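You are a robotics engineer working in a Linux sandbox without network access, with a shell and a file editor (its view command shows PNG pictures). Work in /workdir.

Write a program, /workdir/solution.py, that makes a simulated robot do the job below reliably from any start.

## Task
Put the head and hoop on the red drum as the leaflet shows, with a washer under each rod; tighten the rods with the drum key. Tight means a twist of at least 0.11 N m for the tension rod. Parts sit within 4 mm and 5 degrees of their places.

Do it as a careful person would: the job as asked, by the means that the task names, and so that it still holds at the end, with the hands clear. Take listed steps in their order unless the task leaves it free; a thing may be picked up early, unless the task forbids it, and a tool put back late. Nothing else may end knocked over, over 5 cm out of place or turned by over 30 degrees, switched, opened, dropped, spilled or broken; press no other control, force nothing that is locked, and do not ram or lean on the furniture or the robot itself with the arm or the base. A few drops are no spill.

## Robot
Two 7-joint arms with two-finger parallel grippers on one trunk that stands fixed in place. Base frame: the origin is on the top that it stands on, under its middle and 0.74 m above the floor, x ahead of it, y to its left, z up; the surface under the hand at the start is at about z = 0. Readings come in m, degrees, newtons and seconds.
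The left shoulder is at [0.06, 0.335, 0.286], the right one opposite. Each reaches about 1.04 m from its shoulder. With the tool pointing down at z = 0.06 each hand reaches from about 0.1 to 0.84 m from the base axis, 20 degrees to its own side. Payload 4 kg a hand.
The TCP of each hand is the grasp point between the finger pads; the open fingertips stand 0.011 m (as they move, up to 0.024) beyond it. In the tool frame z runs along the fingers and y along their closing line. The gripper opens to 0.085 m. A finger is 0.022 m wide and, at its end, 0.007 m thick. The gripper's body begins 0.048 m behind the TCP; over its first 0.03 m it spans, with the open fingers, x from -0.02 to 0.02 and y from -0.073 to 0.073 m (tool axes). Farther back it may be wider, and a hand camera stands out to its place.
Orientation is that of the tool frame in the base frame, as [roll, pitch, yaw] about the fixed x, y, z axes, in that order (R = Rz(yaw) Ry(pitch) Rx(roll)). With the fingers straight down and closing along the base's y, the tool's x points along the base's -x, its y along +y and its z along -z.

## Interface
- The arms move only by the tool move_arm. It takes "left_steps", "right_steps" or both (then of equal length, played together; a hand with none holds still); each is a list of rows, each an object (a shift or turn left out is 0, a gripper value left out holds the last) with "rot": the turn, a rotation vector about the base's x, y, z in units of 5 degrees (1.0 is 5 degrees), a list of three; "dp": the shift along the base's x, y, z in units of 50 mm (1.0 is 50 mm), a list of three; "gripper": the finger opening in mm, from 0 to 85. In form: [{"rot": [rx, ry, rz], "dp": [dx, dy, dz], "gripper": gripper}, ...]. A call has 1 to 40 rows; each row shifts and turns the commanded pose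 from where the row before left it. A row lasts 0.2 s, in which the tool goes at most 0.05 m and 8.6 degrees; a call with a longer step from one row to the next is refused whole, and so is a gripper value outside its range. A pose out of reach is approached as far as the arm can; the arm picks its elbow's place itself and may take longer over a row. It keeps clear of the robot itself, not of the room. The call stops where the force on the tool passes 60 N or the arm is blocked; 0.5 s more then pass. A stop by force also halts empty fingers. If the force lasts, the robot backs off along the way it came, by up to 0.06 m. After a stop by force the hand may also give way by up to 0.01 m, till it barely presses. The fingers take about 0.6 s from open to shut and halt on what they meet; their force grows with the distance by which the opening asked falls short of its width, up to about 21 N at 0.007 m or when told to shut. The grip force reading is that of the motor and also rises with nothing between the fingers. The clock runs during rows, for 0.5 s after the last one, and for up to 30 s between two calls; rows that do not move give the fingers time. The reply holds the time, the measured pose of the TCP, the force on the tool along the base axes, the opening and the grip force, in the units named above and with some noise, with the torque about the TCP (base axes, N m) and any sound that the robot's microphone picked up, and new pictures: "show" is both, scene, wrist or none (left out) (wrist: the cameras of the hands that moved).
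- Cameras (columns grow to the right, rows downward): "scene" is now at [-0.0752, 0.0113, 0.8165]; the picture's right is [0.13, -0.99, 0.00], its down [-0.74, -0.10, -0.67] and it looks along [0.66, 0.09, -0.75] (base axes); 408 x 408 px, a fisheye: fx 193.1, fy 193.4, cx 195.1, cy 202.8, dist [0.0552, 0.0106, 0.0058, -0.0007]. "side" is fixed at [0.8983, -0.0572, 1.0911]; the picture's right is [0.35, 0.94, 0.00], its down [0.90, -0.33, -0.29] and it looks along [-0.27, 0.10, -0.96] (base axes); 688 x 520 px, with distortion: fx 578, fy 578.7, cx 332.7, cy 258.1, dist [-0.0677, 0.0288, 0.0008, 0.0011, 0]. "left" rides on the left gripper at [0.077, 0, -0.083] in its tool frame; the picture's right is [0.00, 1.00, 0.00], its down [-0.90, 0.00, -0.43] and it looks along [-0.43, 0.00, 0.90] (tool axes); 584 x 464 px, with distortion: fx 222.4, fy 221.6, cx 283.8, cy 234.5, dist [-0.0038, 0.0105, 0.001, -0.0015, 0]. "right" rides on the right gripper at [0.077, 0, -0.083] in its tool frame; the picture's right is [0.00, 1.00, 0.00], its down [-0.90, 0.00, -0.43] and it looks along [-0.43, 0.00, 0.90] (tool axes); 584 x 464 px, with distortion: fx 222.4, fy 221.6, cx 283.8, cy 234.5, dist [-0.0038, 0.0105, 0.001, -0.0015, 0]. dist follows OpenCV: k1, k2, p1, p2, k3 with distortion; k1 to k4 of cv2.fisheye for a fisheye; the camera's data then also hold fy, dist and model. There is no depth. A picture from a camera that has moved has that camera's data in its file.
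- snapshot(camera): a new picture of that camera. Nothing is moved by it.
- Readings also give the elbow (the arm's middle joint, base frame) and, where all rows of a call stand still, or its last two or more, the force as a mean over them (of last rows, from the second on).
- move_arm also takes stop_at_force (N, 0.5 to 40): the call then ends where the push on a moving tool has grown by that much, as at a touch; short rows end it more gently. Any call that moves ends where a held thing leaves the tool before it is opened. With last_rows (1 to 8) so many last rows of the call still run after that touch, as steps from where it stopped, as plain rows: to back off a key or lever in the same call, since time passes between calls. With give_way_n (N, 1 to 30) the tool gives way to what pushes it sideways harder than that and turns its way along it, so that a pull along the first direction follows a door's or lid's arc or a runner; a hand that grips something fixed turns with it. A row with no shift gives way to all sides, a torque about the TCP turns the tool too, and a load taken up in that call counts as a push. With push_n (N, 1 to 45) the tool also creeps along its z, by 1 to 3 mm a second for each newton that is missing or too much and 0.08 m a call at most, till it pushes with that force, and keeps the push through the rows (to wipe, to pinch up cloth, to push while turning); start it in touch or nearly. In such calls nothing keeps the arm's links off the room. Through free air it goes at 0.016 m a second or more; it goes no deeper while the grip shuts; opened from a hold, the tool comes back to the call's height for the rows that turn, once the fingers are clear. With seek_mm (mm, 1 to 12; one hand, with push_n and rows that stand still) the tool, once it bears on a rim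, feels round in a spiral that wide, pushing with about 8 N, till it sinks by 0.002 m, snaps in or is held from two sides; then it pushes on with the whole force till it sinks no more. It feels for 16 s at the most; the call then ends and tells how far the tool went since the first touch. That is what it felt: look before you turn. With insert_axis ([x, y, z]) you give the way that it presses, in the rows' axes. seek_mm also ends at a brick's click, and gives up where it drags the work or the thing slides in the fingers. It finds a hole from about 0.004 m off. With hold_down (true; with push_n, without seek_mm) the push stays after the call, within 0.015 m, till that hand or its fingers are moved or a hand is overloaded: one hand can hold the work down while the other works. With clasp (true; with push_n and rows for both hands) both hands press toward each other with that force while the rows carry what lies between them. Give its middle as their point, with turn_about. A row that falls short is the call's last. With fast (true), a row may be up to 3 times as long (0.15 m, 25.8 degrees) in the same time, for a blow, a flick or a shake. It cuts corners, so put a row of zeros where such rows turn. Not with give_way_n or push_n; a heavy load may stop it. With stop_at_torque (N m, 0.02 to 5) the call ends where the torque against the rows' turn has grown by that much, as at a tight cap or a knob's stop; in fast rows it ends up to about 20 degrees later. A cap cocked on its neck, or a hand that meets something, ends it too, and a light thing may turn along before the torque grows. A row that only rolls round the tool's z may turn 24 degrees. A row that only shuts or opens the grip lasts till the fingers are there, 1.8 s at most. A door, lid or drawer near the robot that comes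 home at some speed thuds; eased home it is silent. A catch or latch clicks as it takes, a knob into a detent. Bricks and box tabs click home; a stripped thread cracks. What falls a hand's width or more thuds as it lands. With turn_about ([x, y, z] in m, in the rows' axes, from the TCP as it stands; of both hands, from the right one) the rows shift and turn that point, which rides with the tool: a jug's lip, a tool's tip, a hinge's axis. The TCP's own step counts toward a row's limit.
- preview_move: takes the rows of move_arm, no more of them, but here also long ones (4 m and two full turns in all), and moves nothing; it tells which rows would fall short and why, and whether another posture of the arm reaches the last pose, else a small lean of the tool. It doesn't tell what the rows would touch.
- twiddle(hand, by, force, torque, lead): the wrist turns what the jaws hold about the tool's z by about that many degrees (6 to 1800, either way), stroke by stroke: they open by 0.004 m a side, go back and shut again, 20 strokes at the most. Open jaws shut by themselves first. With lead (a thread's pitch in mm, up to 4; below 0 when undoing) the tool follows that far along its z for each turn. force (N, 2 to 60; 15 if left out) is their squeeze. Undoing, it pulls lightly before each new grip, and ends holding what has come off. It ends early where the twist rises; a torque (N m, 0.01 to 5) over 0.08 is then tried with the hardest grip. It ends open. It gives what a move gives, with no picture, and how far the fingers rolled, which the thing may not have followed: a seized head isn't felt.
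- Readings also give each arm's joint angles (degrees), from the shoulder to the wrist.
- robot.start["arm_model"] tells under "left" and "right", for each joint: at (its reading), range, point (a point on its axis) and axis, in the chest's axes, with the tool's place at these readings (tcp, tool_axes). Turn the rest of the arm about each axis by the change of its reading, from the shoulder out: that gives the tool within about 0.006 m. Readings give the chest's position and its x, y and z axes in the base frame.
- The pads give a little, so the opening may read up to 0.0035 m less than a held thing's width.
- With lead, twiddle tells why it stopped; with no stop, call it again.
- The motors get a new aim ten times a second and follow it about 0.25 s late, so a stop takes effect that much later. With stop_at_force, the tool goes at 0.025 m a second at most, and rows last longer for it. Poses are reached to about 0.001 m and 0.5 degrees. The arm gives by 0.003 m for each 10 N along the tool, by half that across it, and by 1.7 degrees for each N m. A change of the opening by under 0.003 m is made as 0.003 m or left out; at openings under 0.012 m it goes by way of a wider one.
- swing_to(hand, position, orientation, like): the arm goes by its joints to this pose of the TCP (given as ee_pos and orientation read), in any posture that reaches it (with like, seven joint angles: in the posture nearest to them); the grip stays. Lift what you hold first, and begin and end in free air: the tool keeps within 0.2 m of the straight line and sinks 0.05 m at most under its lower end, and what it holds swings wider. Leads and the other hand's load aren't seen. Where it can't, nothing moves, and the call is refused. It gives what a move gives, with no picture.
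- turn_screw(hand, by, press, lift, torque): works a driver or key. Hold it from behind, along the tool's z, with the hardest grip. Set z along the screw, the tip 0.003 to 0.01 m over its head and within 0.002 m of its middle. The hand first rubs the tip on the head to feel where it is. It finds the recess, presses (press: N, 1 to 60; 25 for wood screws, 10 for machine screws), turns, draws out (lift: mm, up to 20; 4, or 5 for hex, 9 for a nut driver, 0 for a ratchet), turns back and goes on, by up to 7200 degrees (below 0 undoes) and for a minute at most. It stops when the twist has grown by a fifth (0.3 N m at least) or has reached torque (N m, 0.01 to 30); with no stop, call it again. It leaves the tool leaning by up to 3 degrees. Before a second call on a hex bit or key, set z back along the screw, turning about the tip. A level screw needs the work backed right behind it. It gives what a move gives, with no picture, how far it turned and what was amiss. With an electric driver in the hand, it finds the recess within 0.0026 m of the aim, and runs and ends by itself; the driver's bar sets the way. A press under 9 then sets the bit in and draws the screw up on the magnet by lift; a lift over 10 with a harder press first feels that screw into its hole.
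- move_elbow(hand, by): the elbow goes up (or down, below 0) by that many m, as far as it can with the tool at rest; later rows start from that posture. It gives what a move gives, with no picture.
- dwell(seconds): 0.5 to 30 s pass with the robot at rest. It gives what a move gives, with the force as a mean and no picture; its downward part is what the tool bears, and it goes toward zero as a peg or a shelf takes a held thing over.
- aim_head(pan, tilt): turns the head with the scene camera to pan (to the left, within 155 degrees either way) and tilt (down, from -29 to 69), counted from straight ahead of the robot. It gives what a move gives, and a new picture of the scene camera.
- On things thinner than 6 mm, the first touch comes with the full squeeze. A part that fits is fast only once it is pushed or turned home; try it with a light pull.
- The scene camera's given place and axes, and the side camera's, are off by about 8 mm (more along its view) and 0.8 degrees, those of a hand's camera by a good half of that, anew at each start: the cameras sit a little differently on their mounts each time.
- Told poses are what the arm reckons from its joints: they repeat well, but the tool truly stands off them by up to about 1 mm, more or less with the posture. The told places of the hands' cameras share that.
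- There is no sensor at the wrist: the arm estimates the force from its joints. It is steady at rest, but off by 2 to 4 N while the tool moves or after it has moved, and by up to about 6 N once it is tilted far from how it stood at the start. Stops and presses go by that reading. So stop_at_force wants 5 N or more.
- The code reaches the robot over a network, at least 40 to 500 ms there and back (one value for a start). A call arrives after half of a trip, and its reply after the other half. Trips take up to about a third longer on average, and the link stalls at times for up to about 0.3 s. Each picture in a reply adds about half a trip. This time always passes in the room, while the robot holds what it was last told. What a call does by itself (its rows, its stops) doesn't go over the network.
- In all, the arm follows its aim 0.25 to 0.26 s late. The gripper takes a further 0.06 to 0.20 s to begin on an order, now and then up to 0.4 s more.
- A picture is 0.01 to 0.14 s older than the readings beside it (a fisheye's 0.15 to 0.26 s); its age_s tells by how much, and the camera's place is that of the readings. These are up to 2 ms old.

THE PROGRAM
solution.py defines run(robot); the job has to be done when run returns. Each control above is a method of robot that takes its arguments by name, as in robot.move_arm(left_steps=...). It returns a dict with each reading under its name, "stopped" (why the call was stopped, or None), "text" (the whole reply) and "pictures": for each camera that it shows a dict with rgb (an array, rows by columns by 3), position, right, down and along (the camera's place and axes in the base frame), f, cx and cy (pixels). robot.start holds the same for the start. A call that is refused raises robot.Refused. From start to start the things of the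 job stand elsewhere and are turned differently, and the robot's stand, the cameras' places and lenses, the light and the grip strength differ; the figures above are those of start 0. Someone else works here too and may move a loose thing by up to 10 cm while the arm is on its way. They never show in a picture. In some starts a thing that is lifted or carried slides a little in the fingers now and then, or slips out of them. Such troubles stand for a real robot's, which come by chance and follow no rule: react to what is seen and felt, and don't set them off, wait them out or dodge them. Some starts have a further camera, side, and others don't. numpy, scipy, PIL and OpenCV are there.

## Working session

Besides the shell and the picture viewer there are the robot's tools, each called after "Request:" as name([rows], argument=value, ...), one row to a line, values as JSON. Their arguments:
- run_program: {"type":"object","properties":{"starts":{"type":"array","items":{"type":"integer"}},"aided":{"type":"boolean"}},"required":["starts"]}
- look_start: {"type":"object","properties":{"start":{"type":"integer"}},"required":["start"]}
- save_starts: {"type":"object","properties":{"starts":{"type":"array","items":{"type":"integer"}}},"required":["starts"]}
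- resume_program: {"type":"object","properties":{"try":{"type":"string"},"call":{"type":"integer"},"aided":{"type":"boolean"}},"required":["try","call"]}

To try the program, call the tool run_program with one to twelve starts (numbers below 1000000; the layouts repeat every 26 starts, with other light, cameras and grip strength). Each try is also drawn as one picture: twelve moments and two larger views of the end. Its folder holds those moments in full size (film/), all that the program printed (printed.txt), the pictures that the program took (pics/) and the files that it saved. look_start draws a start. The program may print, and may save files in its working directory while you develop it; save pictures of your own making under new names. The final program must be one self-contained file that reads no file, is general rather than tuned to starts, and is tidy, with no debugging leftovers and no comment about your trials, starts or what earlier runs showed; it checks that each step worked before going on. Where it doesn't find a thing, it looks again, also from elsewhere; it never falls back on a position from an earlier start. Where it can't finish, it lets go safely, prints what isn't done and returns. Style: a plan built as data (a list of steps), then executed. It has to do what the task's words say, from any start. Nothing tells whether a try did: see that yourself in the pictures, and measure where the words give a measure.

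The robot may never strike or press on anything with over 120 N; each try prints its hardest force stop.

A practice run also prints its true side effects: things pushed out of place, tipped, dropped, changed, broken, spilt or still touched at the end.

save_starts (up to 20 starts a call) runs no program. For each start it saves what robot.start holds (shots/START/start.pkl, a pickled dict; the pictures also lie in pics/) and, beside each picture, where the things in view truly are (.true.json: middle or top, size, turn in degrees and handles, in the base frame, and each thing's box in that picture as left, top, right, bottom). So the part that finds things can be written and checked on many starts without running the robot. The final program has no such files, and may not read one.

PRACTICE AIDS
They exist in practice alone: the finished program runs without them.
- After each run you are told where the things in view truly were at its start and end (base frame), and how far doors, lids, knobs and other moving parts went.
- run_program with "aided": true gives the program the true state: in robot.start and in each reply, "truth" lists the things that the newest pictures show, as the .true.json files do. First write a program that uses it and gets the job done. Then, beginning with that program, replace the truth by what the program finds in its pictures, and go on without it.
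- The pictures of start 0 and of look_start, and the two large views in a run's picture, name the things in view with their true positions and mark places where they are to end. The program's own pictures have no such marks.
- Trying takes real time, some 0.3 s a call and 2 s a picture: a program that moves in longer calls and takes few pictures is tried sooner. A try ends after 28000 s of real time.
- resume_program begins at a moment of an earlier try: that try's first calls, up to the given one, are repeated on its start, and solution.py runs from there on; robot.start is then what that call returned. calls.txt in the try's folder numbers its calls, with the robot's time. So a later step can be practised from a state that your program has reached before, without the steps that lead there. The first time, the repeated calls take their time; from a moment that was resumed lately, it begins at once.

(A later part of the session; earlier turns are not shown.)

```bash
cd /workdir && ls && wc -l src/*.py dev/*.py solution.py && cat mk.sh summ.sh show.sh
```

```text
M019.pkl
bundle.py
cal0.npy
cal1.py
cal2.py
crop.py
dev
dv.py
mk.sh
mont.py
pics
prof.py
runs
shots
show.sh
solution.py
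src
start0
summ.sh
t1.py
t2.py
t3.py
t4.py
t5.py
t6.py
t7.py
t8.py
truth.py
v
vis.py
   160 src/a_base.py
   161 src/b_view.py
   211 src/c_rig.py
   171 src/d_find.py
   153 src/e_job.py
   240 src/f_clasp.py
   224 src/g_small.py
   206 src/h_key.py
    31 src/y_plan.py
    41 src/z_run.py
    22 dev/e1.py
    24 dev/e10.py
    30 dev/e11.py
    14 dev/e12.py
    14 dev/e13.py
    30 dev/e14.py
    35 dev/e2.py
    38 dev/e3.py
    39 dev/e4.py
    10 dev/e5.py
    11 dev/e6.py
    17 dev/e7.py
    18 dev/e8.py
    24 dev/e9.py
    93 dev/harness.py
    92 dev/kin.py
    50 dev/lib0.py
    24 dev/s1.py
    20 dev/s10.py
    11 dev/s2.py
    22 dev/s3.py
     7 dev/s4.py
    16 dev/s5.py
    17 dev/s6.py
    23 dev/s7.py
    41 dev/s8.py
    28 dev/s9.py
  1711 solution.py
  4079 total
#!/bin/bash
# mk.sh [dev files...] : build solution.py
cd /workdir; cat src/*.py "$@" > solution.py; python3 -c "import ast;ast.parse(open('/workdir/solution.py').read())"
#!/bin/bash
# summ.sh RUN : troubles per start
for d in /workdir/runs/$1_start*; do echo "== ${d##*/} last: $(grep ^STEP $d/out.txt | tail -1)"; grep -E "^PRINT|^GAVEUP|Error|^FAIL" $d/out.txt | cut -c1-150; grep HELD $d/out.txt | awk '{gsub(/[][,]/,""); if ($3*$3+$4*$4+$5*$5>6 || $7>2) print "   ",$0}'; done
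#!/bin/bash
# show.sh run [from-step-regex] : compact log
f=$(ls -d /workdir/runs/$1* | head -1)/out.txt
awk -v p="${2:-STEP}" -v q="${3:-^NEVER}" '$0~p{f=1} $0~q{f=0} f' $f | grep -v " view " | sed 's/ Tz[-0-9.]* / /g; s/ q7=[-0-9.]*//g; s/, / /g' | cut -c1-${W:-230}
```

```bash
cd /workdir && cat src/a_base.py src/b_view.py src/c_rig.py
```

```text
"""Assemble the red drum: head, hoop, four washers, four rods, then tighten with the key.

Lengths are in metres and angles in degrees, in the robot's base frame. Everything is
found with the two hand cameras, by fitting outlines of the parts to the pictures.
"""
from dataclasses import dataclass
from itertools import product

import cv2
import numpy as np
from scipy.ndimage import gaussian_filter1d
from scipy.optimize import least_squares, minimize
from scipy.spatial.transform import Rotation

UP = np.array([0.0, 0.0, 1.0])

# The robot.
CAMERA_AT, CAMERA_PITCH = np.array([0.077, 0.0, -0.083]), 25.5
FINGER_HALF, WIDE_OPEN = 0.011, 0.085
WRIST, REACH = 0.309, 0.729
CRUISE, USUAL_POSTURE = 0.21, [-35, 20, -30, 80, 10, 80, 0]

# Shapes of the parts. A (radius, height) pair is a circular edge, measured from the part's foot.
SHELL_RIM = ((0.1000, 0.0965), (0.0918, 0.0965))
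SHELL_RADIUS, SHELL_TOP = 0.100, 0.100
LUG_CIRCLE, LUG_TOP, LUG_RADIUS, LUG_MOUTH = 0.122, 0.063, 0.0082, 0.0038
HEAD_RING, HEAD_TALL, HEAD_RADIUS = 0.0327, 0.0175, 0.1085
HEAD_ON_STAND, HEAD_SEAT, HOOP_SEAT = 0.060, 0.084, 0.083
HOOP_LIP = (0.1092, 0.0283)
HOOP_INNER_TOP, HOOP_INNER_FOOT = (0.1040, 0.0262), (0.1040, 0.0080)
EAR_TOP, EAR_HOLE, EAR_ROUND = 0.0110, 0.0050, 0.0100
LEAFLET_FACE = np.array([(0.0, -0.21, 0.0), (0.0, 0.21, 0.0), (-0.135, 0.21, 0.265), (-0.135, -0.21, 0.265)])
RACK_TOP, RACK_HALF, RACK_ENDS, RACK_PITCH, KEY_SLOT = 0.030, 0.018, (-0.02, 0.34), 0.038, 0.315
WASHER_RADIUS, WASHER_TALL, WASHER_BORE = 0.0071, 0.008, 0.0030
ROD_LONG, ROD_SQUARE, ROD_COLLAR, ROD_SEAT, ROD_PITCH = 0.060, 0.0051, (0.00545, 0.051), 0.060, 0.00106
KEY_TALL, KEY_WING, KEY_SOCKET = 0.040, (0.046, 0.007, 0.015), 0.008
EAR_SEAT = HOOP_SEAT + EAR_TOP


class Trouble(Exception):
    """A step did not come out as it should."""


# ---------------------------------------------------------------- geometry

def heading(angle):
    """Level unit vector(s) at this angle from the base's x."""
    a = np.radians(angle)
    return np.stack([np.cos(a), np.sin(a), np.zeros_like(a)], -1)


def bearing(vector):
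    return float(np.degrees(np.arctan2(vector[1], vector[0])))


def wrap(angle, period=360.0):
    return (angle + period / 2) % period - period / 2


def norm(vector):
    return float(np.linalg.norm(vector))


def level(point, z=0.0):
    return np.array([point[0], point[1], z])


def turn(rotvec):
    return Rotation.from_rotvec(rotvec, degrees=True).as_matrix()


def rotvec(matrix):
    return Rotation.from_matrix(matrix).as_rotvec(degrees=True)


def tool_axes(camera_side, lean=0.0, toward=0.0):
    """Fingers down, the camera on the side `camera_side`, the wrist leaning `toward` a heading."""
    return turn(lean * heading(toward + 90)) @ turn(camera_side * UP) @ np.diag([1.0, -1.0, -1.0])


def side_and_lean(axes):
    """The camera's side and the lean (a level rotation vector) of tool axes."""
    across = np.cross(-UP, axes[:, 2])
    lean = across / max(norm(across), 1e-9) * np.degrees(np.arctan2(norm(across), -axes[2, 2]))
    return bearing(turn(-lean) @ axes[:, 0]), lean


@dataclass
class Pose:
    """Place and axes of a tool."""
    at: np.ndarray
    axes: np.ndarray

    @property
    def side(self):
        return side_and_lean(self.axes)[0]

    def shifted(self, shift):
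        return Pose(self.at + shift, self.axes)

    def turned(self, angle, about):
        spin = turn(angle * UP)
        return Pose(about + spin @ (self.at - about), spin @ self.axes)

    def point(self, in_tool):
        return self.at + np.asarray(in_tool) @ self.axes.T


def pose_with(in_tool, at, axes):
    """The pose that brings a point of the tool to a place."""
    return Pose(np.asarray(at, float) - axes @ in_tool, axes)


def viewpoint(eye, side, pitch=0.0):
    """The camera at `eye`, looking down, or by `pitch` back toward its fingers."""
    return pose_with(CAMERA_AT, eye, tool_axes(side, pitch - CAMERA_PITCH, side))


def fingertip(opening):
    """How far the fingertips stand beyond the TCP at this opening."""
    return 0.011 + 0.95 * (np.sqrt(0.05715 ** 2 - (opening / 2 - 0.0049) ** 2) - 0.043)


# An outline is an array of rows (x, y, z, tx, ty, tz): points on edges, with their tangents.

def arc(radius, z, count=90, start=0.0, end=360.0, centre=(0.0, 0.0)):
    angles = start + (end - start) * (np.arange(count) + 0.5) / count
    return np.hstack([level(centre, z) + radius * heading(angles), heading(angles + 90)])


def segment(a, b, count=8):
    a, b = np.array(a, float), np.array(b, float)
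    points = a + np.outer((np.arange(count) + 0.5) / count, b - a)
    return np.hstack([points, np.tile((b - a) / norm(b - a), (count, 1))])


def post(eye, radius, low, high):
    """The edges of an upright cylinder, as seen from `eye`."""
    toward = bearing(eye)
    sides = [segment(foot + low * UP, foot + high * UP, int((high - low) / 0.0015))
             for foot in radius * heading(toward + np.array([90, -90]))]
    return np.vstack([arc(radius, high, 28), arc(radius, low, 14, toward - 90, toward + 90), *sides])


def block(eye, size, top, rounding):
    """The silhouette of an upright box with rounded edges, as seen from `eye`."""
    half, centre, edges = np.diag(np.array(size) / 2 - rounding), (top - size[2] / 2) * UP, []
    for k, s, t in product(range(3), (1, -1), (1, -1)):
        along, a, b = half[k], s * half[k - 1], t * half[k - 2]
        sight = eye - centre - a - b
        if (sight @ a) * (sight @ b) < 0:
            out = np.cross(along, sight)
            middle = centre + a + b + rounding * out / norm(out) * np.sign(out @ (a + b))
            edges.append(segment(middle - along, middle + along, 5 + int(size[k] / 0.004)))
    return np.vstack(edges)


def placed(outline, origin, yaw=0.0, tilt=(0.0, 0.0)):
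    axes = turn([tilt[0], tilt[1], 0.0]) @ turn(yaw * UP)
    return np.hstack([outline[:, :3] @ axes.T + origin, outline[:, 3:] @ axes.T])


# ---------------------------------------------------------------- pictures

def sample(image, pixels):
    flat = pixels.reshape(-1, 2).astype(np.float32)
    padded = np.resize(flat, (-(-len(flat) // 512), 512, 2))
    values = cv2.remap(image, padded, None, cv2.INTER_LINEAR, borderMode=cv2.BORDER_REPLICATE)
    return values.reshape(-1, *image.shape[2:])[:len(flat)].reshape(pixels.shape[:-1] + image.shape[2:])


class View:
    """A hand camera's picture with the place it was taken from."""

    def __init__(self, picture, pose, opening, mount):
        self.picture, self.pose, self.opening = picture, pose, opening
        self.rgb = picture["rgb"].astype(np.float32)
        self.log = np.log(self.rgb + 15)
        told = np.array([picture["right"], picture["down"], picture["along"]], float).T
        self.told = np.array(picture["position"], float), Rotation.from_matrix(told).as_matrix()
        self.tensors = {}
        self.remount(mount)
        self.open_sight = self.outside_gripper()

    def remount(self, mount):
        """Correct the told camera pose by a shift and a turn (rad) in the camera's axes."""
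        place, axes = self.told
        self.eye = place + axes @ mount[:3]
        self.frame = axes @ Rotation.from_rotvec(mount[3:]).as_matrix()

    def project(self, points):
        c = (points - self.eye) @ self.frame
        depth = np.maximum(c[..., 2], 1e-3)
        x, y = np.clip(c[..., 0] / depth, -3, 3), np.clip(c[..., 1] / depth, -3, 3)
        k1, k2, p1, p2, k3 = self.picture["dist"]
        r2 = x * x + y * y
        flat = np.minimum(r2, 3.2)
        gain = 1 + flat * (k1 + flat * (k2 + flat * k3))
        u = x * gain + 2 * p1 * x * y + p2 * (r2 + 2 * x * x)
        v = y * gain + p1 * (r2 + 2 * y * y) + 2 * p2 * x * y
        p = self.picture
        return np.stack([p["f"] * u + p["cx"], p["fy"] * v + p["cy"]], -1)

    def outside_gripper(self):
        """Mask of the pixels that the hand's own gripper leaves free."""
        half, tip = self.opening / 2, fingertip(self.opening)
        finger = [(0.0125, half - 0.001, tip + 0.001), (0.0125, half + 0.009, tip + 0.001),
                  (0.0135, half - 0.001, tip - 0.04), (0.0135, half + 0.014, tip - 0.03)]
        links = [(0.02, half, tip - 0.04), (0.015, half + 0.022, tip - 0.036), (0.012, half / 2 + 0.044, -0.03),
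                 (0.012, half / 2 + 0.044, -0.065), (0.02, 0.011, -0.056), (0.02, 0.03, -0.07)]
        palm = [(0.019, 0.0, -0.05), (0.019, 0.03, -0.05), (0.035, 0.0, -0.078), (0.035, 0.03, -0.078)]
        mask = np.zeros(self.rgb.shape[:2], np.uint8)
        mask[4:-4, 4:-4] = 1
        for corners in (finger, links, palm):
            for side in (1, -1):
                body = np.array([(x * s, y * side, z) for x, y, z in corners for s in (1, -1)])
                pixels = self.project(self.pose.point(body)).astype(np.int32)
                cv2.fillConvexPoly(mask, cv2.convexHull(pixels), 0)
        return cv2.erode(mask, np.ones((3, 3), np.uint8)).astype(np.float32)

    def hide(self, points):
        """Leave out the part of the picture that a thing with these corners covers."""
        cv2.fillConvexPoly(self.open_sight, cv2.convexHull(self.project(points).round().astype(np.int32)), 0)
        self.tensors = {}
        return self

    def sees(self, points):
        return sample(self.open_sight, self.project(points)) > 0.99

    def trace(self, outline):
        """Pixels of an outline and its unit normals in the picture."""
        pixels = self.project(outline[..., :3])
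        along = self.project(outline[..., :3] + 2e-4 * outline[..., 3:]) - pixels
        along /= np.linalg.norm(along, axis=-1, keepdims=True) + 1e-12
        return pixels, np.stack([along[..., 1], -along[..., 0]], -1)

    def tensor(self, blur):
        """Colour structure tensor, scaled so that faint and strong edges count nearly alike."""
        if blur not in self.tensors:
            smooth = cv2.GaussianBlur(self.log, (0, 0), blur)
            gx, gy = (cv2.Scharr(smooth, -1, *d) * (blur + 0.7) / 32 for d in ((1, 0), (0, 1)))
            parts = np.dstack([(gx * gx).sum(2), (gx * gy).sum(2), (gy * gy).sum(2)])
            size = np.sqrt(parts[..., 0] + parts[..., 2])
            floor = 0.04 + 0.6 * cv2.dilate(size, np.ones((3, 3), np.uint8))
            self.tensors[blur] = parts / ((size + 1e-4) * floor)[..., None] * self.open_sight[..., None]
        return self.tensors[blur]

    def edges(self, outline, blur=0.7):
        """For each outline point, about 1 on an edge that runs its way, and 0 on average elsewhere."""
        pixels, n = self.trace(outline)
        t = sample(self.tensor(blur), pixels)
        across = t[..., 0] * n[..., 0] ** 2 + 2 * t[..., 1] * n[..., 0] * n[..., 1] + t[..., 2] * n[..., 1] ** 2
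        whole = t[..., 0] + t[..., 2]
        return across * (across / (whole + 1e-6)) ** 2 - 0.31 * whole

    def colours(self, points):
        return sample(self.rgb, self.project(points))

    def dark_line(self, outline, reach):
        """Where a thin dark line crosses the outline's normals, within `reach` pixels."""
        pixels, normals = self.trace(outline)
        steps = np.arange(-reach, reach + 0.01, 0.25)
        across = sample(self.log.mean(2), pixels[:, None] + normals[:, None] * steps[:, None])
        ridge = gaussian_filter1d(across, 3.5, axis=1, order=2, mode="nearest")
        rows, best = np.arange(len(ridge)), ridge[:, 2:-2].argmax(1) + 2
        a, b, c = (ridge[rows, best + k] for k in (-1, 0, 1))
        offset = steps[best] + 0.125 * (a - c) / np.minimum(a - 2 * b + c, -1e-9)
        good = self.sees(outline[:, :3]) & (abs(offset) < reach - 0.6) & (b > 8e-4)
        return pixels + normals * offset[:, None], normals, good


def agreement(views, outline_in, blur=0.7):
    """Mean edge response of `outline_in(view)` over the points that the views see."""
    total, count = 0.0, 0
    for view in views:
        outline = outline_in(view)
        total += view.edges(outline, blur).sum()
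        count += view.sees(outline[:, :3]).sum()
    return total / max(count, 1)


def fit(views, model, guess, steps, blurs=(1.5, 0.7)):
    """Move `guess` so that the outlines `model(values, view)` lie on edges; also give the match."""
    values, steps = np.array(guess, float), np.array(steps, float)
    for blur in blurs:
        def cost(change):
            moved = values + change * steps
            return -sum(view.edges(model(moved, view), blur).sum() for view in views)
        simplex = np.vstack([np.zeros(len(values)), np.eye(len(values)) * blur])
        found = minimize(cost, simplex[0], method="Nelder-Mead",
                         options={"initial_simplex": simplex, "xatol": 0.03, "fatol": 0.02, "maxfev": 500})
        values = values + found.x * steps
    return values, agreement(views, lambda view: model(values, view))


def grid(centre, reach, step, z=0.0):
    """Level grid of points within `reach` (one value, or one each for x and y) of a centre."""
    rx, ry = np.broadcast_to(reach, 2)
    xs, ys = (np.arange(-round(r / step), round(r / step) + 1) * step for r in (rx, ry))
    return level(centre, z) + np.stack(np.meshgrid(xs, ys, [0.0], indexing="ij"), -1).reshape(-1, 3)


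def search(views, outline, origins, blur, count=1):
    """The origins, well apart and best first, at which an outline meets the most edges."""
    shifts = np.hstack([origins, np.zeros_like(origins)])
    scores = np.concatenate([sum(view.edges(outline + part[:, None], blur).sum(1) for view in views)
                             for part in np.array_split(shifts, -(-len(shifts) // 500))])
    best = []
    for _ in range(count):
        best.append(origins[scores.argmax()])
        scores[np.linalg.norm(origins - best[-1], axis=1) < 0.012] = -np.inf
    return best


def unhidden(outline, view, centre, discs):
    """The outline without the points that level discs (radius, z) around `centre` hide from a view."""
    points, keep = outline[:, :3], np.ones(len(outline), bool)
    for radius, z in discs:
        crossing = points + (view.eye - points) * ((z - points[:, 2]) / (view.eye[2] - points[:, 2]))[:, None]
        keep &= (points[:, 2] > z - 0.0005) | (np.linalg.norm(crossing[:, :2] - centre[:2], axis=1) > radius)
    return outline[keep]


# ---------------------------------------------------------------- room and arms

def gripper_points(opening):
    """Points on the hull of a gripper and its camera, in the tool's axes."""
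    half, tip = opening / 2, fingertip(opening)
    profile = [(0.011, half, tip), (0.011, half + 0.007, tip), (0.011, half, tip - 0.012),
               (0.011, half + 0.008, tip - 0.012), (0.011, half, tip - 0.024), (0.0135, half + 0.012, tip - 0.024),
               (0.0135, half + 0.018, tip - 0.038), (0.0195, half + 0.004, tip - 0.042),
               (0.0195, half + 0.004, tip - 0.056), (0.0195, half / 2 + 0.04, -0.042),
               (0.02, 0.0, -0.048), (0.02, 0.015, -0.048), (0.02, 0.03, -0.048), (0.02, 0.073, -0.06),
               (0.038, 0.0, -0.078), (0.032, 0.03, -0.078), (0.02, 0.073, -0.078),
               (0.045, 0.0, -0.14), (0.032, 0.032, -0.14)]
    hull = [(x * s, y * side, z) for x, y, z in profile for s in (1, 0, -1) for side in (1, -1)]
    camera = [(x, y, z) for x, z in ((0.058, -0.09), (0.096, -0.072), (0.107, -0.095)) for y in (-0.022, 0, 0.022)]
    return np.array(hull + camera)


def from_post(points, centre, radius, top):
    """Distance of points from an upright cylinder; below 0 inside it."""
    out, up = np.linalg.norm(points[..., :2] - centre[:2], axis=-1) - radius, points[..., 2] - top
    return np.hypot(np.maximum(out, 0), np.maximum(up, 0)) + np.minimum(np.maximum(out, up), 0)


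def from_box(points, centre, axes, half):
    beyond = abs((points - centre) @ axes) - half
    return np.linalg.norm(np.maximum(beyond, 0), axis=-1) + np.minimum(beyond.max(-1), 0)


def between(start, end, step, step_turn, extra_turn=0.0):
    """Poses from `start` to `end`; the turn about the vertical may go the long way round."""
    (side0, lean0), (side1, lean1) = side_and_lean(start.axes), side_and_lean(end.axes)
    swing = wrap(side1 - side0) + extra_turn
    count = int(np.ceil(max(norm(end.at - start.at) / step, np.hypot(swing, 1.3 * norm(lean1 - lean0)) / step_turn, 1)))
    return [Pose(start.at + (end.at - start.at) * u, turn(lean0 + (lean1 - lean0) * u) @ tool_axes(side0 + swing * u))
            for u in np.arange(1, count + 1) / count]


def row(shift=(0.0, 0.0, 0.0), spin=(0.0, 0.0, 0.0)):
    return {"dp": [float(x) / 0.05 for x in shift], "rot": [float(x) / 5 for x in spin]}


class Rig:
    """The robot, with its newest readings."""

    def __init__(self, robot):
        self.robot, self.readings = robot, robot.start
        self.left, self.right = self.hands = [Hand(self, name) for name in ("left", "right")]

    def call(self, control, **arguments):
        try:
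            self.readings = getattr(self.robot, control)(**arguments)
        except self.robot.Refused as refusal:
            raise Trouble(f"the robot refused a move ({refusal})") from refusal
        for hand in self.hands:
            hand.check_aim()
        return self.readings["stopped"]

    def play(self, paths, opening=None, **options):
        """Take each hand through its poses, in step; tell why it stopped early, if it did."""
        count = max(map(len, paths.values()))
        for first in range(0, count, 40):
            steps = {}
            for hand, poses in paths.items():
                poses = [hand.aim] + (poses + poses[-1:] * count)[first:min(first + 40, count)]
                if norm(poses[1].at - poses[0].at) > 0.049:
                    raise Trouble(f"the {hand.name} hand fell behind on its way")
                rows = [row(b.at - a.at, rotvec(b.axes @ a.axes.T)) for a, b in zip(poses, poses[1:])]
                if opening is not None:
                    rows[0]["gripper"] = 1000 * min(opening, WIDE_OPEN)
                steps[hand.name + "_steps"], hand.aim = rows, poses[-1]
            stopped = self.call("move_arm", **steps, **options)
            if stopped:
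                for hand in paths:
                    hand.aim = hand.pose
                return stopped
        return None

    def move(self, goals, step=0.04, opening=None, **options):
        paths = {hand: between(hand.aim, goal, step, 8.0) for hand, goal in goals.items()}
        return self.play(paths, opening, **options)


class Hand:
    """One arm with its gripper and camera."""

    def __init__(self, rig, name):
        self.rig, self.name, self.outward = rig, name, 1 if name == "left" else -1
        model, chest = rig.readings["arm_model"][name], np.array(rig.readings["chest position"])
        self.zero, self.limits = np.array(model["at"]), np.array(model["range"])[:, 1]
        self.pivots, self.hinges = np.array(model["point"]) + chest, np.array(model["axis"])
        self.hinges /= np.linalg.norm(self.hinges, axis=1, keepdims=True)
        self.home = Pose(np.array(model["tcp"]) + chest, Rotation.from_matrix(np.array(model["tool_axes"]).T).as_matrix())
        self.shoulder = self.pivots[1]
        self.mount, self.braced = np.zeros(6), False
        self.aim = self.pose

    def read(self, what):
        return np.array(self.rig.readings[f"{self.name}_{what}"], float)

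    @property
    def pose(self):
        return Pose(self.read("ee_pos"), Rotation.from_euler("xyz", self.read("orientation"), degrees=True).as_matrix())

    @property
    def opening(self):
        return float(self.read("grip_width"))

    def check_aim(self):
        """Rows count from the commanded pose, which the robot resets where the arm fell short of it."""
        pose = self.pose
        if norm(pose.at - self.aim.at) > (0.015 if self.braced else 0.005) or norm(rotvec(pose.axes @ self.aim.axes.T)) > 2.5:
            self.aim = pose

    def spare_reach(self, pose):
        return REACH - norm(pose.at - WRIST * pose.axes[:, 2] - self.shoulder)

    def within_reach(self, pose):
        """The pose, drawn level toward the shoulder as far as needed."""
        wrist = pose.at - WRIST * pose.axes[:, 2] - self.shoulder
        excess = norm(wrist[:2]) - np.sqrt(max(REACH ** 2 - wrist[2] ** 2, 0.0))
        return pose.shifted(-max(excess, 0.0) * heading(bearing(wrist)))

    def wrist_angles(self, poses):
        """The last joint's angle at each pose of a path, foreseen from the arm's model."""
        q, angles = self.read("joint angles"), []
        for pose in poses:
            for _ in range(3):
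                spin, shift, pivots, hinges = np.eye(3), np.zeros(3), [], []
                for pivot, hinge, joint in zip(self.pivots, self.hinges, turn(self.hinges * (q - self.zero)[:, None])):
                    pivots.append(spin @ pivot + shift)
                    hinges.append(spin @ hinge)
                    shift, spin = shift + spin @ (pivot - joint @ pivot), spin @ joint
                at, hinges = spin @ self.home.at + shift, np.array(hinges)
                error = np.r_[pose.at - at, 0.3 * np.radians(rotvec(pose.axes @ (spin @ self.home.axes).T))]
                jacobian = np.vstack([np.cross(hinges, at - pivots).T, 0.3 * hinges.T])
                q = q + np.degrees(jacobian.T @ np.linalg.solve(jacobian @ jacobian.T + 1e-4 * np.eye(6), error))
                q[3] = max(q[3], 3.0)
            angles.append(q[6])
        return np.array(angles)

    def route(self, goal, height=0.0, then=()):
        """Up to `height`, across, and down to the goal, turning the way that the wrist allows."""
        start = self.aim
        height = height if norm(level(goal.at - start.at)) > 0.065 or abs(wrap(goal.side - start.side)) > 15 else min(height, max(start.at[2], goal.at[2]))
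        rise, over = (pose.shifted(max(height - pose.at[2], 0.0) * UP) for pose in (start, goal))
        up = between(start, rise, 0.03, 8.0) + [rise] if rise.at[2] > start.at[2] + 0.001 else []
        down = [over] + between(over, goal, 0.025, 8.0) if over.at[2] > goal.at[2] + 0.001 else []
        ways = [[self.within_reach(pose) for pose in up + between(rise, over, 0.04, 8.0, extra) + down]
                for extra in (0.0, 360.0, -360.0) if abs(wrap(goal.side - start.side) + extra) < 365]
        return min(ways, key=lambda way: len(way) + 10 * max(abs(self.wrist_angles(way + list(then))).max(), 176))

    def travel(self, goal, height=0.0, opening=None, then=()):
        way = self.route(goal, height, then)
        stopped = self.rig.play({self: way + way[-1:] * 2}, opening)
        if stopped:
            raise Trouble(f"the {self.name} hand was stopped on its way ({stopped})")
        if norm(self.pose.at - way[-1].at) > 0.02:
            raise Trouble(f"the {self.name} hand did not get there")
        self.rebase()

    def rebase(self):
        """In free air, count the next rows from where the tool really is."""
        if norm(self.pose.at - self.aim.at) > 0.0012:
            self.aim = Pose(self.pose.at, self.aim.axes)

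    def move(self, goal, step=0.04, opening=None, **options):
        return self.rig.move({self: goal}, step, opening, **options)

    def rise(self, by, step=0.01, **options):
        return self.move(self.within_reach(self.aim.shifted(by * UP)), step, **options)

    def settle(self, goal, tip, within=0.0005):
        """Bring a point of the tool to its place by the readings; a small hop each time frees the joints."""
        for _ in range(3):
            error = goal.point(tip) - self.pose.point(tip)
            if norm(error[:2]) < within and abs(error[2]) < 0.001:
                break
            aim = Pose(self.aim.at + (error if norm(error) > 0.002 else 0.6 * error), goal.axes)
            hop = aim.shifted(0.002 * UP)
            self.rig.play({self: between(self.aim, hop, 0.01, 4.0) + [hop, aim]})

    def feel(self, goal, force=6.0, step=0.002):
        """Go gently toward a pose; tell whether something was touched."""
        return bool(self.move(goal, step, stop_at_force=force))

    def grip(self, opening):
        self.rig.play({self: [self.aim]}, opening)
        return self.opening

    def look(self):
        picture = self.rig.robot.snapshot(camera=self.name)["pictures"][self.name]
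        return View(picture, self.pose, self.opening, self.mount)

    def look_from(self, pose, height=CRUISE, opening=None):
        self.travel(pose, height, opening)
        return self.look()

    def park(self):
        goal = Pose(np.array([0.45, 0.42 * self.outward, 0.28]), tool_axes(0.0))
        if norm(self.aim.at - goal.at) > 0.01:
            self.travel(goal, CRUISE)

    def unwind(self):
        """Swing an arm whose shoulder is turned far round into the usual posture."""
        if abs(self.read("joint angles")[0]) > 90:
            goal = Pose(np.array([0.50, 0.42 * self.outward, 0.38]), tool_axes(0.0))
            self.travel(goal, goal.at[2])
            self.rig.call("swing_to", hand=self.name, position=goal.at.tolist(), orientation=[180, 0, 0], like=USUAL_POSTURE)
            self.aim = self.pose
```

```bash
cd /workdir && cat src/d_find.py src/e_job.py
```

```text
# ---------------------------------------------------------------- finding the large things

RING = arc(HEAD_RING, 0.0, 120)
HEAD = np.vstack([arc(HEAD_RADIUS, 0.0, 40), arc(HEAD_RADIUS, 0.008, 40)])
SHELL = np.vstack([arc(*edge, 72) for edge in SHELL_RIM])
HOOP = np.vstack([arc(*edge) for edge in (HOOP_LIP, HOOP_INNER_TOP, HOOP_INNER_FOOT)])
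LUG = np.vstack([arc(radius, LUG_TOP, count, centre=(LUG_CIRCLE, 0.0)) for radius, count in ((LUG_RADIUS, 24), (LUG_MOUTH, 16))])
EAR = np.vstack([arc(EAR_HOLE, EAR_TOP, 20, centre=(LUG_CIRCLE, 0.0)),
                 arc(EAR_ROUND, EAR_TOP, 14, -60, 60, (LUG_CIRCLE, 0.0)),
                 *(segment((0.1280, 0.0087 * s, EAR_TOP), (0.1130, 0.0180 * s, EAR_TOP), 10) for s in (1, -1))])
LEAFLET = np.vstack([segment(a, b, 24) for a, b in zip(LEAFLET_FACE, np.roll(LEAFLET_FACE, 1, 0))])
RACK = np.vstack([*(segment((x, -0.015, RACK_TOP), (x, KEY_SLOT + 0.015, RACK_TOP), 30) for x in (-RACK_HALF, RACK_HALF)),
                  *(segment((-RACK_HALF, y, RACK_TOP), (RACK_HALF, y, RACK_TOP), 8) for y in RACK_ENDS),
                  *(arc(WASHER_RADIUS, RACK_TOP + WASHER_TALL, 12, centre=(0.0, k * RACK_PITCH)) for k in range(4))])
WORKPLACE = (0.52, 0.0), (0.26, 0.52)


@dataclass
class Spot:
    """Where a thing stands: the middle of its foot, its turn, and its tilt as a level rotation vector."""
    at: np.ndarray
    yaw: float = 0.0
    tilt: tuple = (0.0, 0.0)

    def put(self, outline):
        return placed(outline, self.at, self.yaw, self.tilt)


def ring_points(view, guess, reach):
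    """The head's printed ring in one view: its middle, and the pixels found on it with their normals."""
    grey = view.log.mean(2)
    darker = np.clip(cv2.GaussianBlur(grey, (0, 0), 3.0) - cv2.GaussianBlur(grey, (0, 0), 1.0), -0.03, 0.03)
    origins = np.vstack([grid(guess, reach, 0.0015, guess[2] + lift) for lift in np.arange(-3, 4) * 0.004])
    centre = origins[sample(darker * view.open_sight, view.project(RING[::3, :3] + origins[:, None])).sum(1).argmax()]
    values = np.r_[centre, 0.0, 0.0]
    for width in (6.0, 2.5):
        pixels, normals, good = view.dark_line(placed(RING, values[:3], 0.0, values[3:]), width)
        if good.sum() < 50:
            return None

        def misses(trial):
            return ((view.project(placed(RING, trial[:3], 0.0, trial[3:])[:, :3]) - pixels) * normals).sum(1)[good]
        values = least_squares(lambda trial: np.r_[misses(trial), 0.1 * trial[3:]], values,
                               loss="cauchy", f_scale=width / 10, x_scale=[1e-3] * 3 + [1.0] * 2).x
    seen = view.sees(placed(RING, values[:3])[:, :3]).sum()
    good[good] = abs(misses(values)) < 0.4
    if good.sum() < max(50, 0.7 * seen):
        return None
    return values[:3], pixels[good], normals[good], RING[good, :3]


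def find_ring(view, guess, reach=0.012):
    found = ring_points(view, guess, reach)
    return None if found is None else found[0]


def solve_mount(views, ring):
    """How the camera really sits on its hand, from views of the ring; also the ring's middle."""
    seen = [(view, *found) for view in views if (found := ring_points(view, ring, 0.025))]
    if len(seen) < len(views) - 1:
        raise Trouble("the ring on the head was not seen")

    def misses(values):
        parts = [values[:3] / 0.02, values[3:6] / 0.04]
        for view, _, pixels, normals, points in seen:
            view.remount(values[:6])
            parts.append(((view.project(points + level(values[6:], ring[2])) - pixels) * normals).sum(1))
        return np.concatenate(parts)
    result = least_squares(misses, np.r_[np.zeros(6), ring[:2]], loss="soft_l1", f_scale=0.3, x_scale=1e-3)
    if np.sqrt(np.mean(result.fun ** 2)) > 0.45:
        raise Trouble("the views of the ring disagree")
    return result.x[:6], level(result.x[6:], ring[2])


def find_round(views, outline, origins, accept, least):
    """The best place for a round outline that `accept(view, place)` agrees with."""
    found = []
    for origin in search(views, outline[::3], origins, 2.0, 6):
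        shift, match = fit(views, lambda values, view: placed(outline, origin + level(values)), (0, 0), (0.002, 0.002))
        place = origin + level(shift)
        seen = max(view.sees(outline[:, :3] + place).mean() for view in views)
        if match > least and seen > 0.5 and any(accept(view, place) for view in views):
            found.append((match, place))
    return max(found, key=lambda pair: pair[0])[1] if found else None


def find_head(view, z, region=WORKPLACE):
    """The middle of the ring on a head whose foot is at about this height."""
    def has_ring(view, place):
        return find_ring(view, place + HEAD_TALL * UP) is not None
    place = find_round([view], HEAD, grid(*region, 0.004, z), has_ring, 0.1)
    return None if place is None else find_ring(view, place + HEAD_TALL * UP)


def find_shell(views, region=WORKPLACE):
    def wooden(view, place):
        rim = arc(SHELL_RADIUS - 0.004, SHELL_TOP - 0.001)[:, :3] + place
        red, _, blue = view.colours(rim[view.sees(rim)]).T
        return len(red) > 30 and np.mean(red > 1.15 * blue) > 0.8
    return find_round(views, SHELL, grid(*region, 0.004), wooden, 0.3)


def find_turn(views, spot, outline, discs, yaws):
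    """The turn, among `yaws`, at which four like outlines round a centre meet edges; also the match."""
    four = np.vstack([placed(outline, np.zeros(3), 90 * k) for k in range(4)])

    def model(values, view):
        return unhidden(placed(four, spot.at, values[0], spot.tilt), view, spot.at, discs)
    scores = [sum(view.edges(model([yaw], view), 1.0).sum() for view in views) for yaw in yaws]
    (yaw,), match = fit(views, model, [yaws[int(np.argmax(scores))]], [0.4], (0.7,))
    return yaw, match


def find_lugs(views, centre, discs=((SHELL_RADIUS, SHELL_TOP - 0.003),), yaws=np.arange(0, 90, 0.5)):
    yaw, match = find_turn(views, Spot(level(centre)), LUG, discs, yaws)
    return yaw if match > 0.2 else None


def fit_hoop(views, guess, blurs=(1.5, 0.7)):
    """A hoop's place and tilt, from near a guess; also the match."""
    values, match = fit(views, lambda values, view: placed(HOOP, values[:3], 0.0, values[3:]),
                        np.r_[guess.at, guess.tilt], (0.001, 0.001, 0.001, 0.5, 0.5), blurs)
    return Spot(values[:3], guess.yaw, tuple(values[3:])), match


def refit_hoop(views, guess, reach, slant):
    """The hoop, up to `reach` from a guess and tilted by up to `slant` more; None if it is not there."""
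    origins = np.vstack([grid(guess.at, reach, 0.003, guess.at[2] + lift) for lift in (-0.005, 0.0, 0.005)])
    tilts = grid(guess.tilt, slant, 4.0)[:, :2]
    guesses = [Spot(search(views, placed(HOOP[::3], np.zeros(3), 0.0, tilt), origins, 2.5)[0], guess.yaw, tilt) for tilt in tilts]
    guesses.sort(key=lambda spot: -agreement(views, lambda view: spot.put(HOOP), 2.5))
    hoop, match = max((fit_hoop(views, spot, (2.5, 1.5, 0.7)) for spot in guesses[:3]), key=lambda pair: pair[1])
    return hoop if match > 0.5 else None


def find_ears(views, hoop, yaws=np.arange(0, 90, 0.5), least=0.2):
    yaw, match = find_turn(views, hoop, EAR, [(HOOP_LIP[0], hoop.at[2] + HOOP_LIP[1])], yaws)
    return yaw if match > least else None


def find_flat_hoop(views, origins):
    return find_round(views, HOOP, origins, lambda view, place: True, 0.3)


def find_hoop(views, drum):
    """The middle of a hoop that lies on the table, or else on the drum."""
    on_table = grid(*WORKPLACE, 0.004)
    on_table = on_table[np.linalg.norm(on_table[:, :2] - drum[:2], axis=1) > 0.19]
    place = find_flat_hoop(views, on_table)
    return find_flat_hoop(views, grid(drum, 0.03, 0.003, HOOP_SEAT + 0.005)) if place is None else place


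def find_straight(views, outline, region, yaws, step, least):
    """Place and turn of a thing with straight edges that stands on the table."""
    def model(values, view):
        return placed(outline, level(values), values[2])
    tries = [fit(views, model, np.r_[origin[:2], yaw], (0.002, 0.002, 0.5), (2.5, 1.0))
             for yaw in yaws for origin in search(views, placed(outline[::2], np.zeros(3), yaw), grid(*region, step), 3.0, 2)]
    values, match = max(tries, key=lambda pair: sum(view.edges(model(pair[0], view), 1.0).sum() for view in views))
    return Spot(level(values), values[2]) if match > least else None


def find_leaflet(views):
    return find_straight(views, LEAFLET, ((0.32, 0.0), (0.16, 0.26)), np.arange(-21, 22, 3), 0.008, 0.3)


def find_rack(views):
    """The rack, by the place of its first washer."""
    return find_straight(views, RACK, ((0.62, -0.16), (0.16, 0.16)), np.arange(-8, 9, 2), 0.004, 0.3)


# ---------------------------------------------------------------- what is known of the workplace

class Job:
    """The robot and what it has found out so far."""

    def __init__(self, robot):
        self.rig = Rig(robot)
        self.left, self.right = self.rig.hands
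        self.leaflet = self.rack = self.drum = self.head = self.stand = None
        self.clasp = self.held = None
        self.drum_shape = [(SHELL_RADIUS, SHELL_TOP)]
        self.lug_top = LUG_TOP
        self.washers, self.rods, self.taken = {}, {}, set()
        self.key, self.key_on, self.key_flip = None, None, 0.0

    @property
    def ring(self):
        """Middle of the ring on the head, once the head is on the shell."""
        return level(self.drum.at, HEAD_SEAT + HEAD_TALL)

    def station(self, index):
        """Heading of a lug from the drum's middle."""
        return self.drum.yaw + 90 * index

    def lug(self, index, z=0.0):
        return level(self.drum.at, z) + LUG_CIRCLE * heading(self.station(index))

    def slot(self, along):
        """A place on the rack's middle line, measured from the first washer."""
        return self.rack.at + along * heading(self.rack.yaw + 90)

    def clearance(self, points, drum=True, rack=True):
        """The least distance of these points from the things that must not be bumped."""
        face = self.leaflet.put(np.hstack([LEAFLET_FACE, LEAFLET_FACE]))[:, :3]
        width, slope = face[1] - face[0], face[3] - face[0]
        axes = np.array([width / norm(width), slope / norm(slope), np.cross(width, slope) / norm(np.cross(width, slope))]).T
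        gaps = [from_box(points, face.mean(0), axes, np.array([norm(width), norm(slope), 0.0]) / 2)]
        if drum:
            gaps += [from_post(points, self.drum.at, radius, top) for radius, top in self.drum_shape]
            gaps += [from_post(points, self.lug(k), EAR_ROUND, self.lug_top) for k in range(4)]
        if rack:
            gaps += [from_post(points, self.slot(along), RACK_HALF + 0.004, RACK_TOP + (0.04 if along > 0.14 else 0.008))
                     for along in np.arange(*RACK_ENDS, 0.015)]
        return float(np.min(gaps))

    def alone(self, hand):
        """This hand, with the other one out of its way."""
        for other in self.rig.hands:
            if other is not hand:
                other.park()
        return hand

    def nearest(self, pose):
        return max(self.rig.hands, key=lambda hand: hand.spare_reach(pose))


def seek(hand, stations, finder, what):
    """Look from one station after another until the finder has a result."""
    views = []
    for pose in stations:
        views.append(hand.look_from(pose, min(pose.at[2], 0.3)))
        found = finder(views[-2:])
        if found is not None:
            return found
    raise Trouble(f"{what} was not found")


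def overviews(hand, first_y):
    """High viewpoints over the workplace, beginning near a given side of it."""
    ys = sorted((-0.22, 0.0, 0.22), key=lambda y: abs(y - first_y))
    return [viewpoint((x, y, z), side * -hand.outward) for x, z, side in ((0.46, 0.44, 20), (0.42, 0.46, 75))
            for y in ys if y * hand.outward > -0.1]


def above(centre, hand, z, count=3):
    """Viewpoints straight over a round thing, with the fingers on different sides."""
    away = bearing(centre - hand.shoulder)
    return [viewpoint(level(centre, z) - 0.015 * heading(away + a), away + a) for a in (35, -45, 0)[:count]]


def around(centre, hand):
    """Viewpoints over the drum's edge, from which its lugs show beside the head."""
    away = bearing(centre - hand.shoulder)
    return [viewpoint(level(centre, 0.32) + 0.11 * heading(away + a), away + a / 3) for a in (90, 180, -90)]


def calibrate(hand, ring):
    """Measure how the camera sits on its hand by turning it over the head's ring; give the ring's middle."""
    away = bearing(ring - hand.shoulder)
    stations = [(100, 0.10, 0.0), (0, 0.10, 0.0), (-100, 0.10, 0.0), (-100, 0.045, 0.0), (0, 0.045, 0.0),
                (0, 0.07, -0.06), (100, 0.045, 0.0), (100, 0.07, -0.06), (100, 0.07, 0.03)]
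    views = [hand.look_from(Pose(ring + up * UP + out * heading(away + a), tool_axes(away + a)), CRUISE if k == 0 else 0.0, WIDE_OPEN)
             for k, (a, up, out) in enumerate(stations)]
    hand.mount, ring = solve_mount(views, ring)
    return ring


def locate_head(job):
    def on_stand(views):
        return find_head(views[-1], HEAD_ON_STAND)
    job.stand = level(seek(job.alone(job.right), overviews(job.right, -0.22), on_stand, "the head"))


def measure_right_camera(job):
    job.stand = level(calibrate(job.alone(job.right), job.stand + (HEAD_ON_STAND + HEAD_TALL) * UP))
    job.head = Spot(job.stand + HEAD_ON_STAND * UP)


def locate_furnishings(job):
    hand = job.alone(job.right)
    stations = [viewpoint(eye, side) for eye, side in (((0.42, -0.16, 0.46), 80), ((0.42, 0.10, 0.46), 70),
                                                       ((0.50, 0.0, 0.44), 20), ((0.38, -0.05, 0.46), 100))]

    def both(views):
        found = (find_leaflet(views), find_rack(views), find_shell(views)) if len(views) > 1 else (None,)
        return None if any(thing is None for thing in found) else found
    job.leaflet, job.rack, shell = seek(hand, stations, both, "the leaflet, the rack or the shell")
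    job.drum = Spot(shell)


def locate_shell(job):
    """The bare shell and its lugs, from straight above; if it is no longer there, look for it."""
    hand = job.alone(job.right)
    for _ in range(3):
        views = [hand.look_from(pose, CRUISE, WIDE_OPEN) for pose in above(job.drum.at, hand, 0.335, 2)]
        centre = find_shell(views, (job.drum.at, 0.016))
        yaw = None if centre is None else find_lugs(views, centre)
        if yaw is not None:
            job.drum = Spot(centre, yaw)
            return
        job.drum = Spot(seek(hand, overviews(hand, 0.0), find_shell, "the shell"))
    raise Trouble("the shell's lugs were not found")


def locate_drum(job, hand):
    """The drum with the head on it, looked for anew; what stands on it has moved with it."""
    ring = seek(hand, overviews(hand, job.drum.at[1]), lambda views: find_head(views[-1], HEAD_SEAT, (job.drum.at, 0.16)), "the drum")
    views = [hand.look_from(pose, CRUISE) for pose in above(ring, hand, 0.335, 2)]
    rings = [found for view in views if (found := find_ring(view, level(ring, job.ring[2]))) is not None]
    if not rings:
        raise Trouble("the drum is no longer where it was")
    centre, yaws = level(np.mean(rings, 0)), job.drum.yaw + np.arange(-45, 45, 0.5)
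    if job.lug_top == EAR_SEAT:
        yaw = find_ears(views, Spot(centre + HOOP_SEAT * UP), yaws, 0.06)
    else:
        yaw = find_lugs(views + [hand.look_from(pose, CRUISE) for pose in around(centre, hand)], centre, job.drum_shape, yaws)
    if yaw is None:
        raise Trouble("the drum's lugs were not found")
    for part in [*job.washers.values(), *job.rods.values(), *[job.key] * (job.key_on is not None)]:
        part.at, part.yaw = centre + turn((yaw - job.drum.yaw) * UP) @ (part.at - job.drum.at), part.yaw + yaw - job.drum.yaw
    job.drum = Spot(centre, yaw)
```

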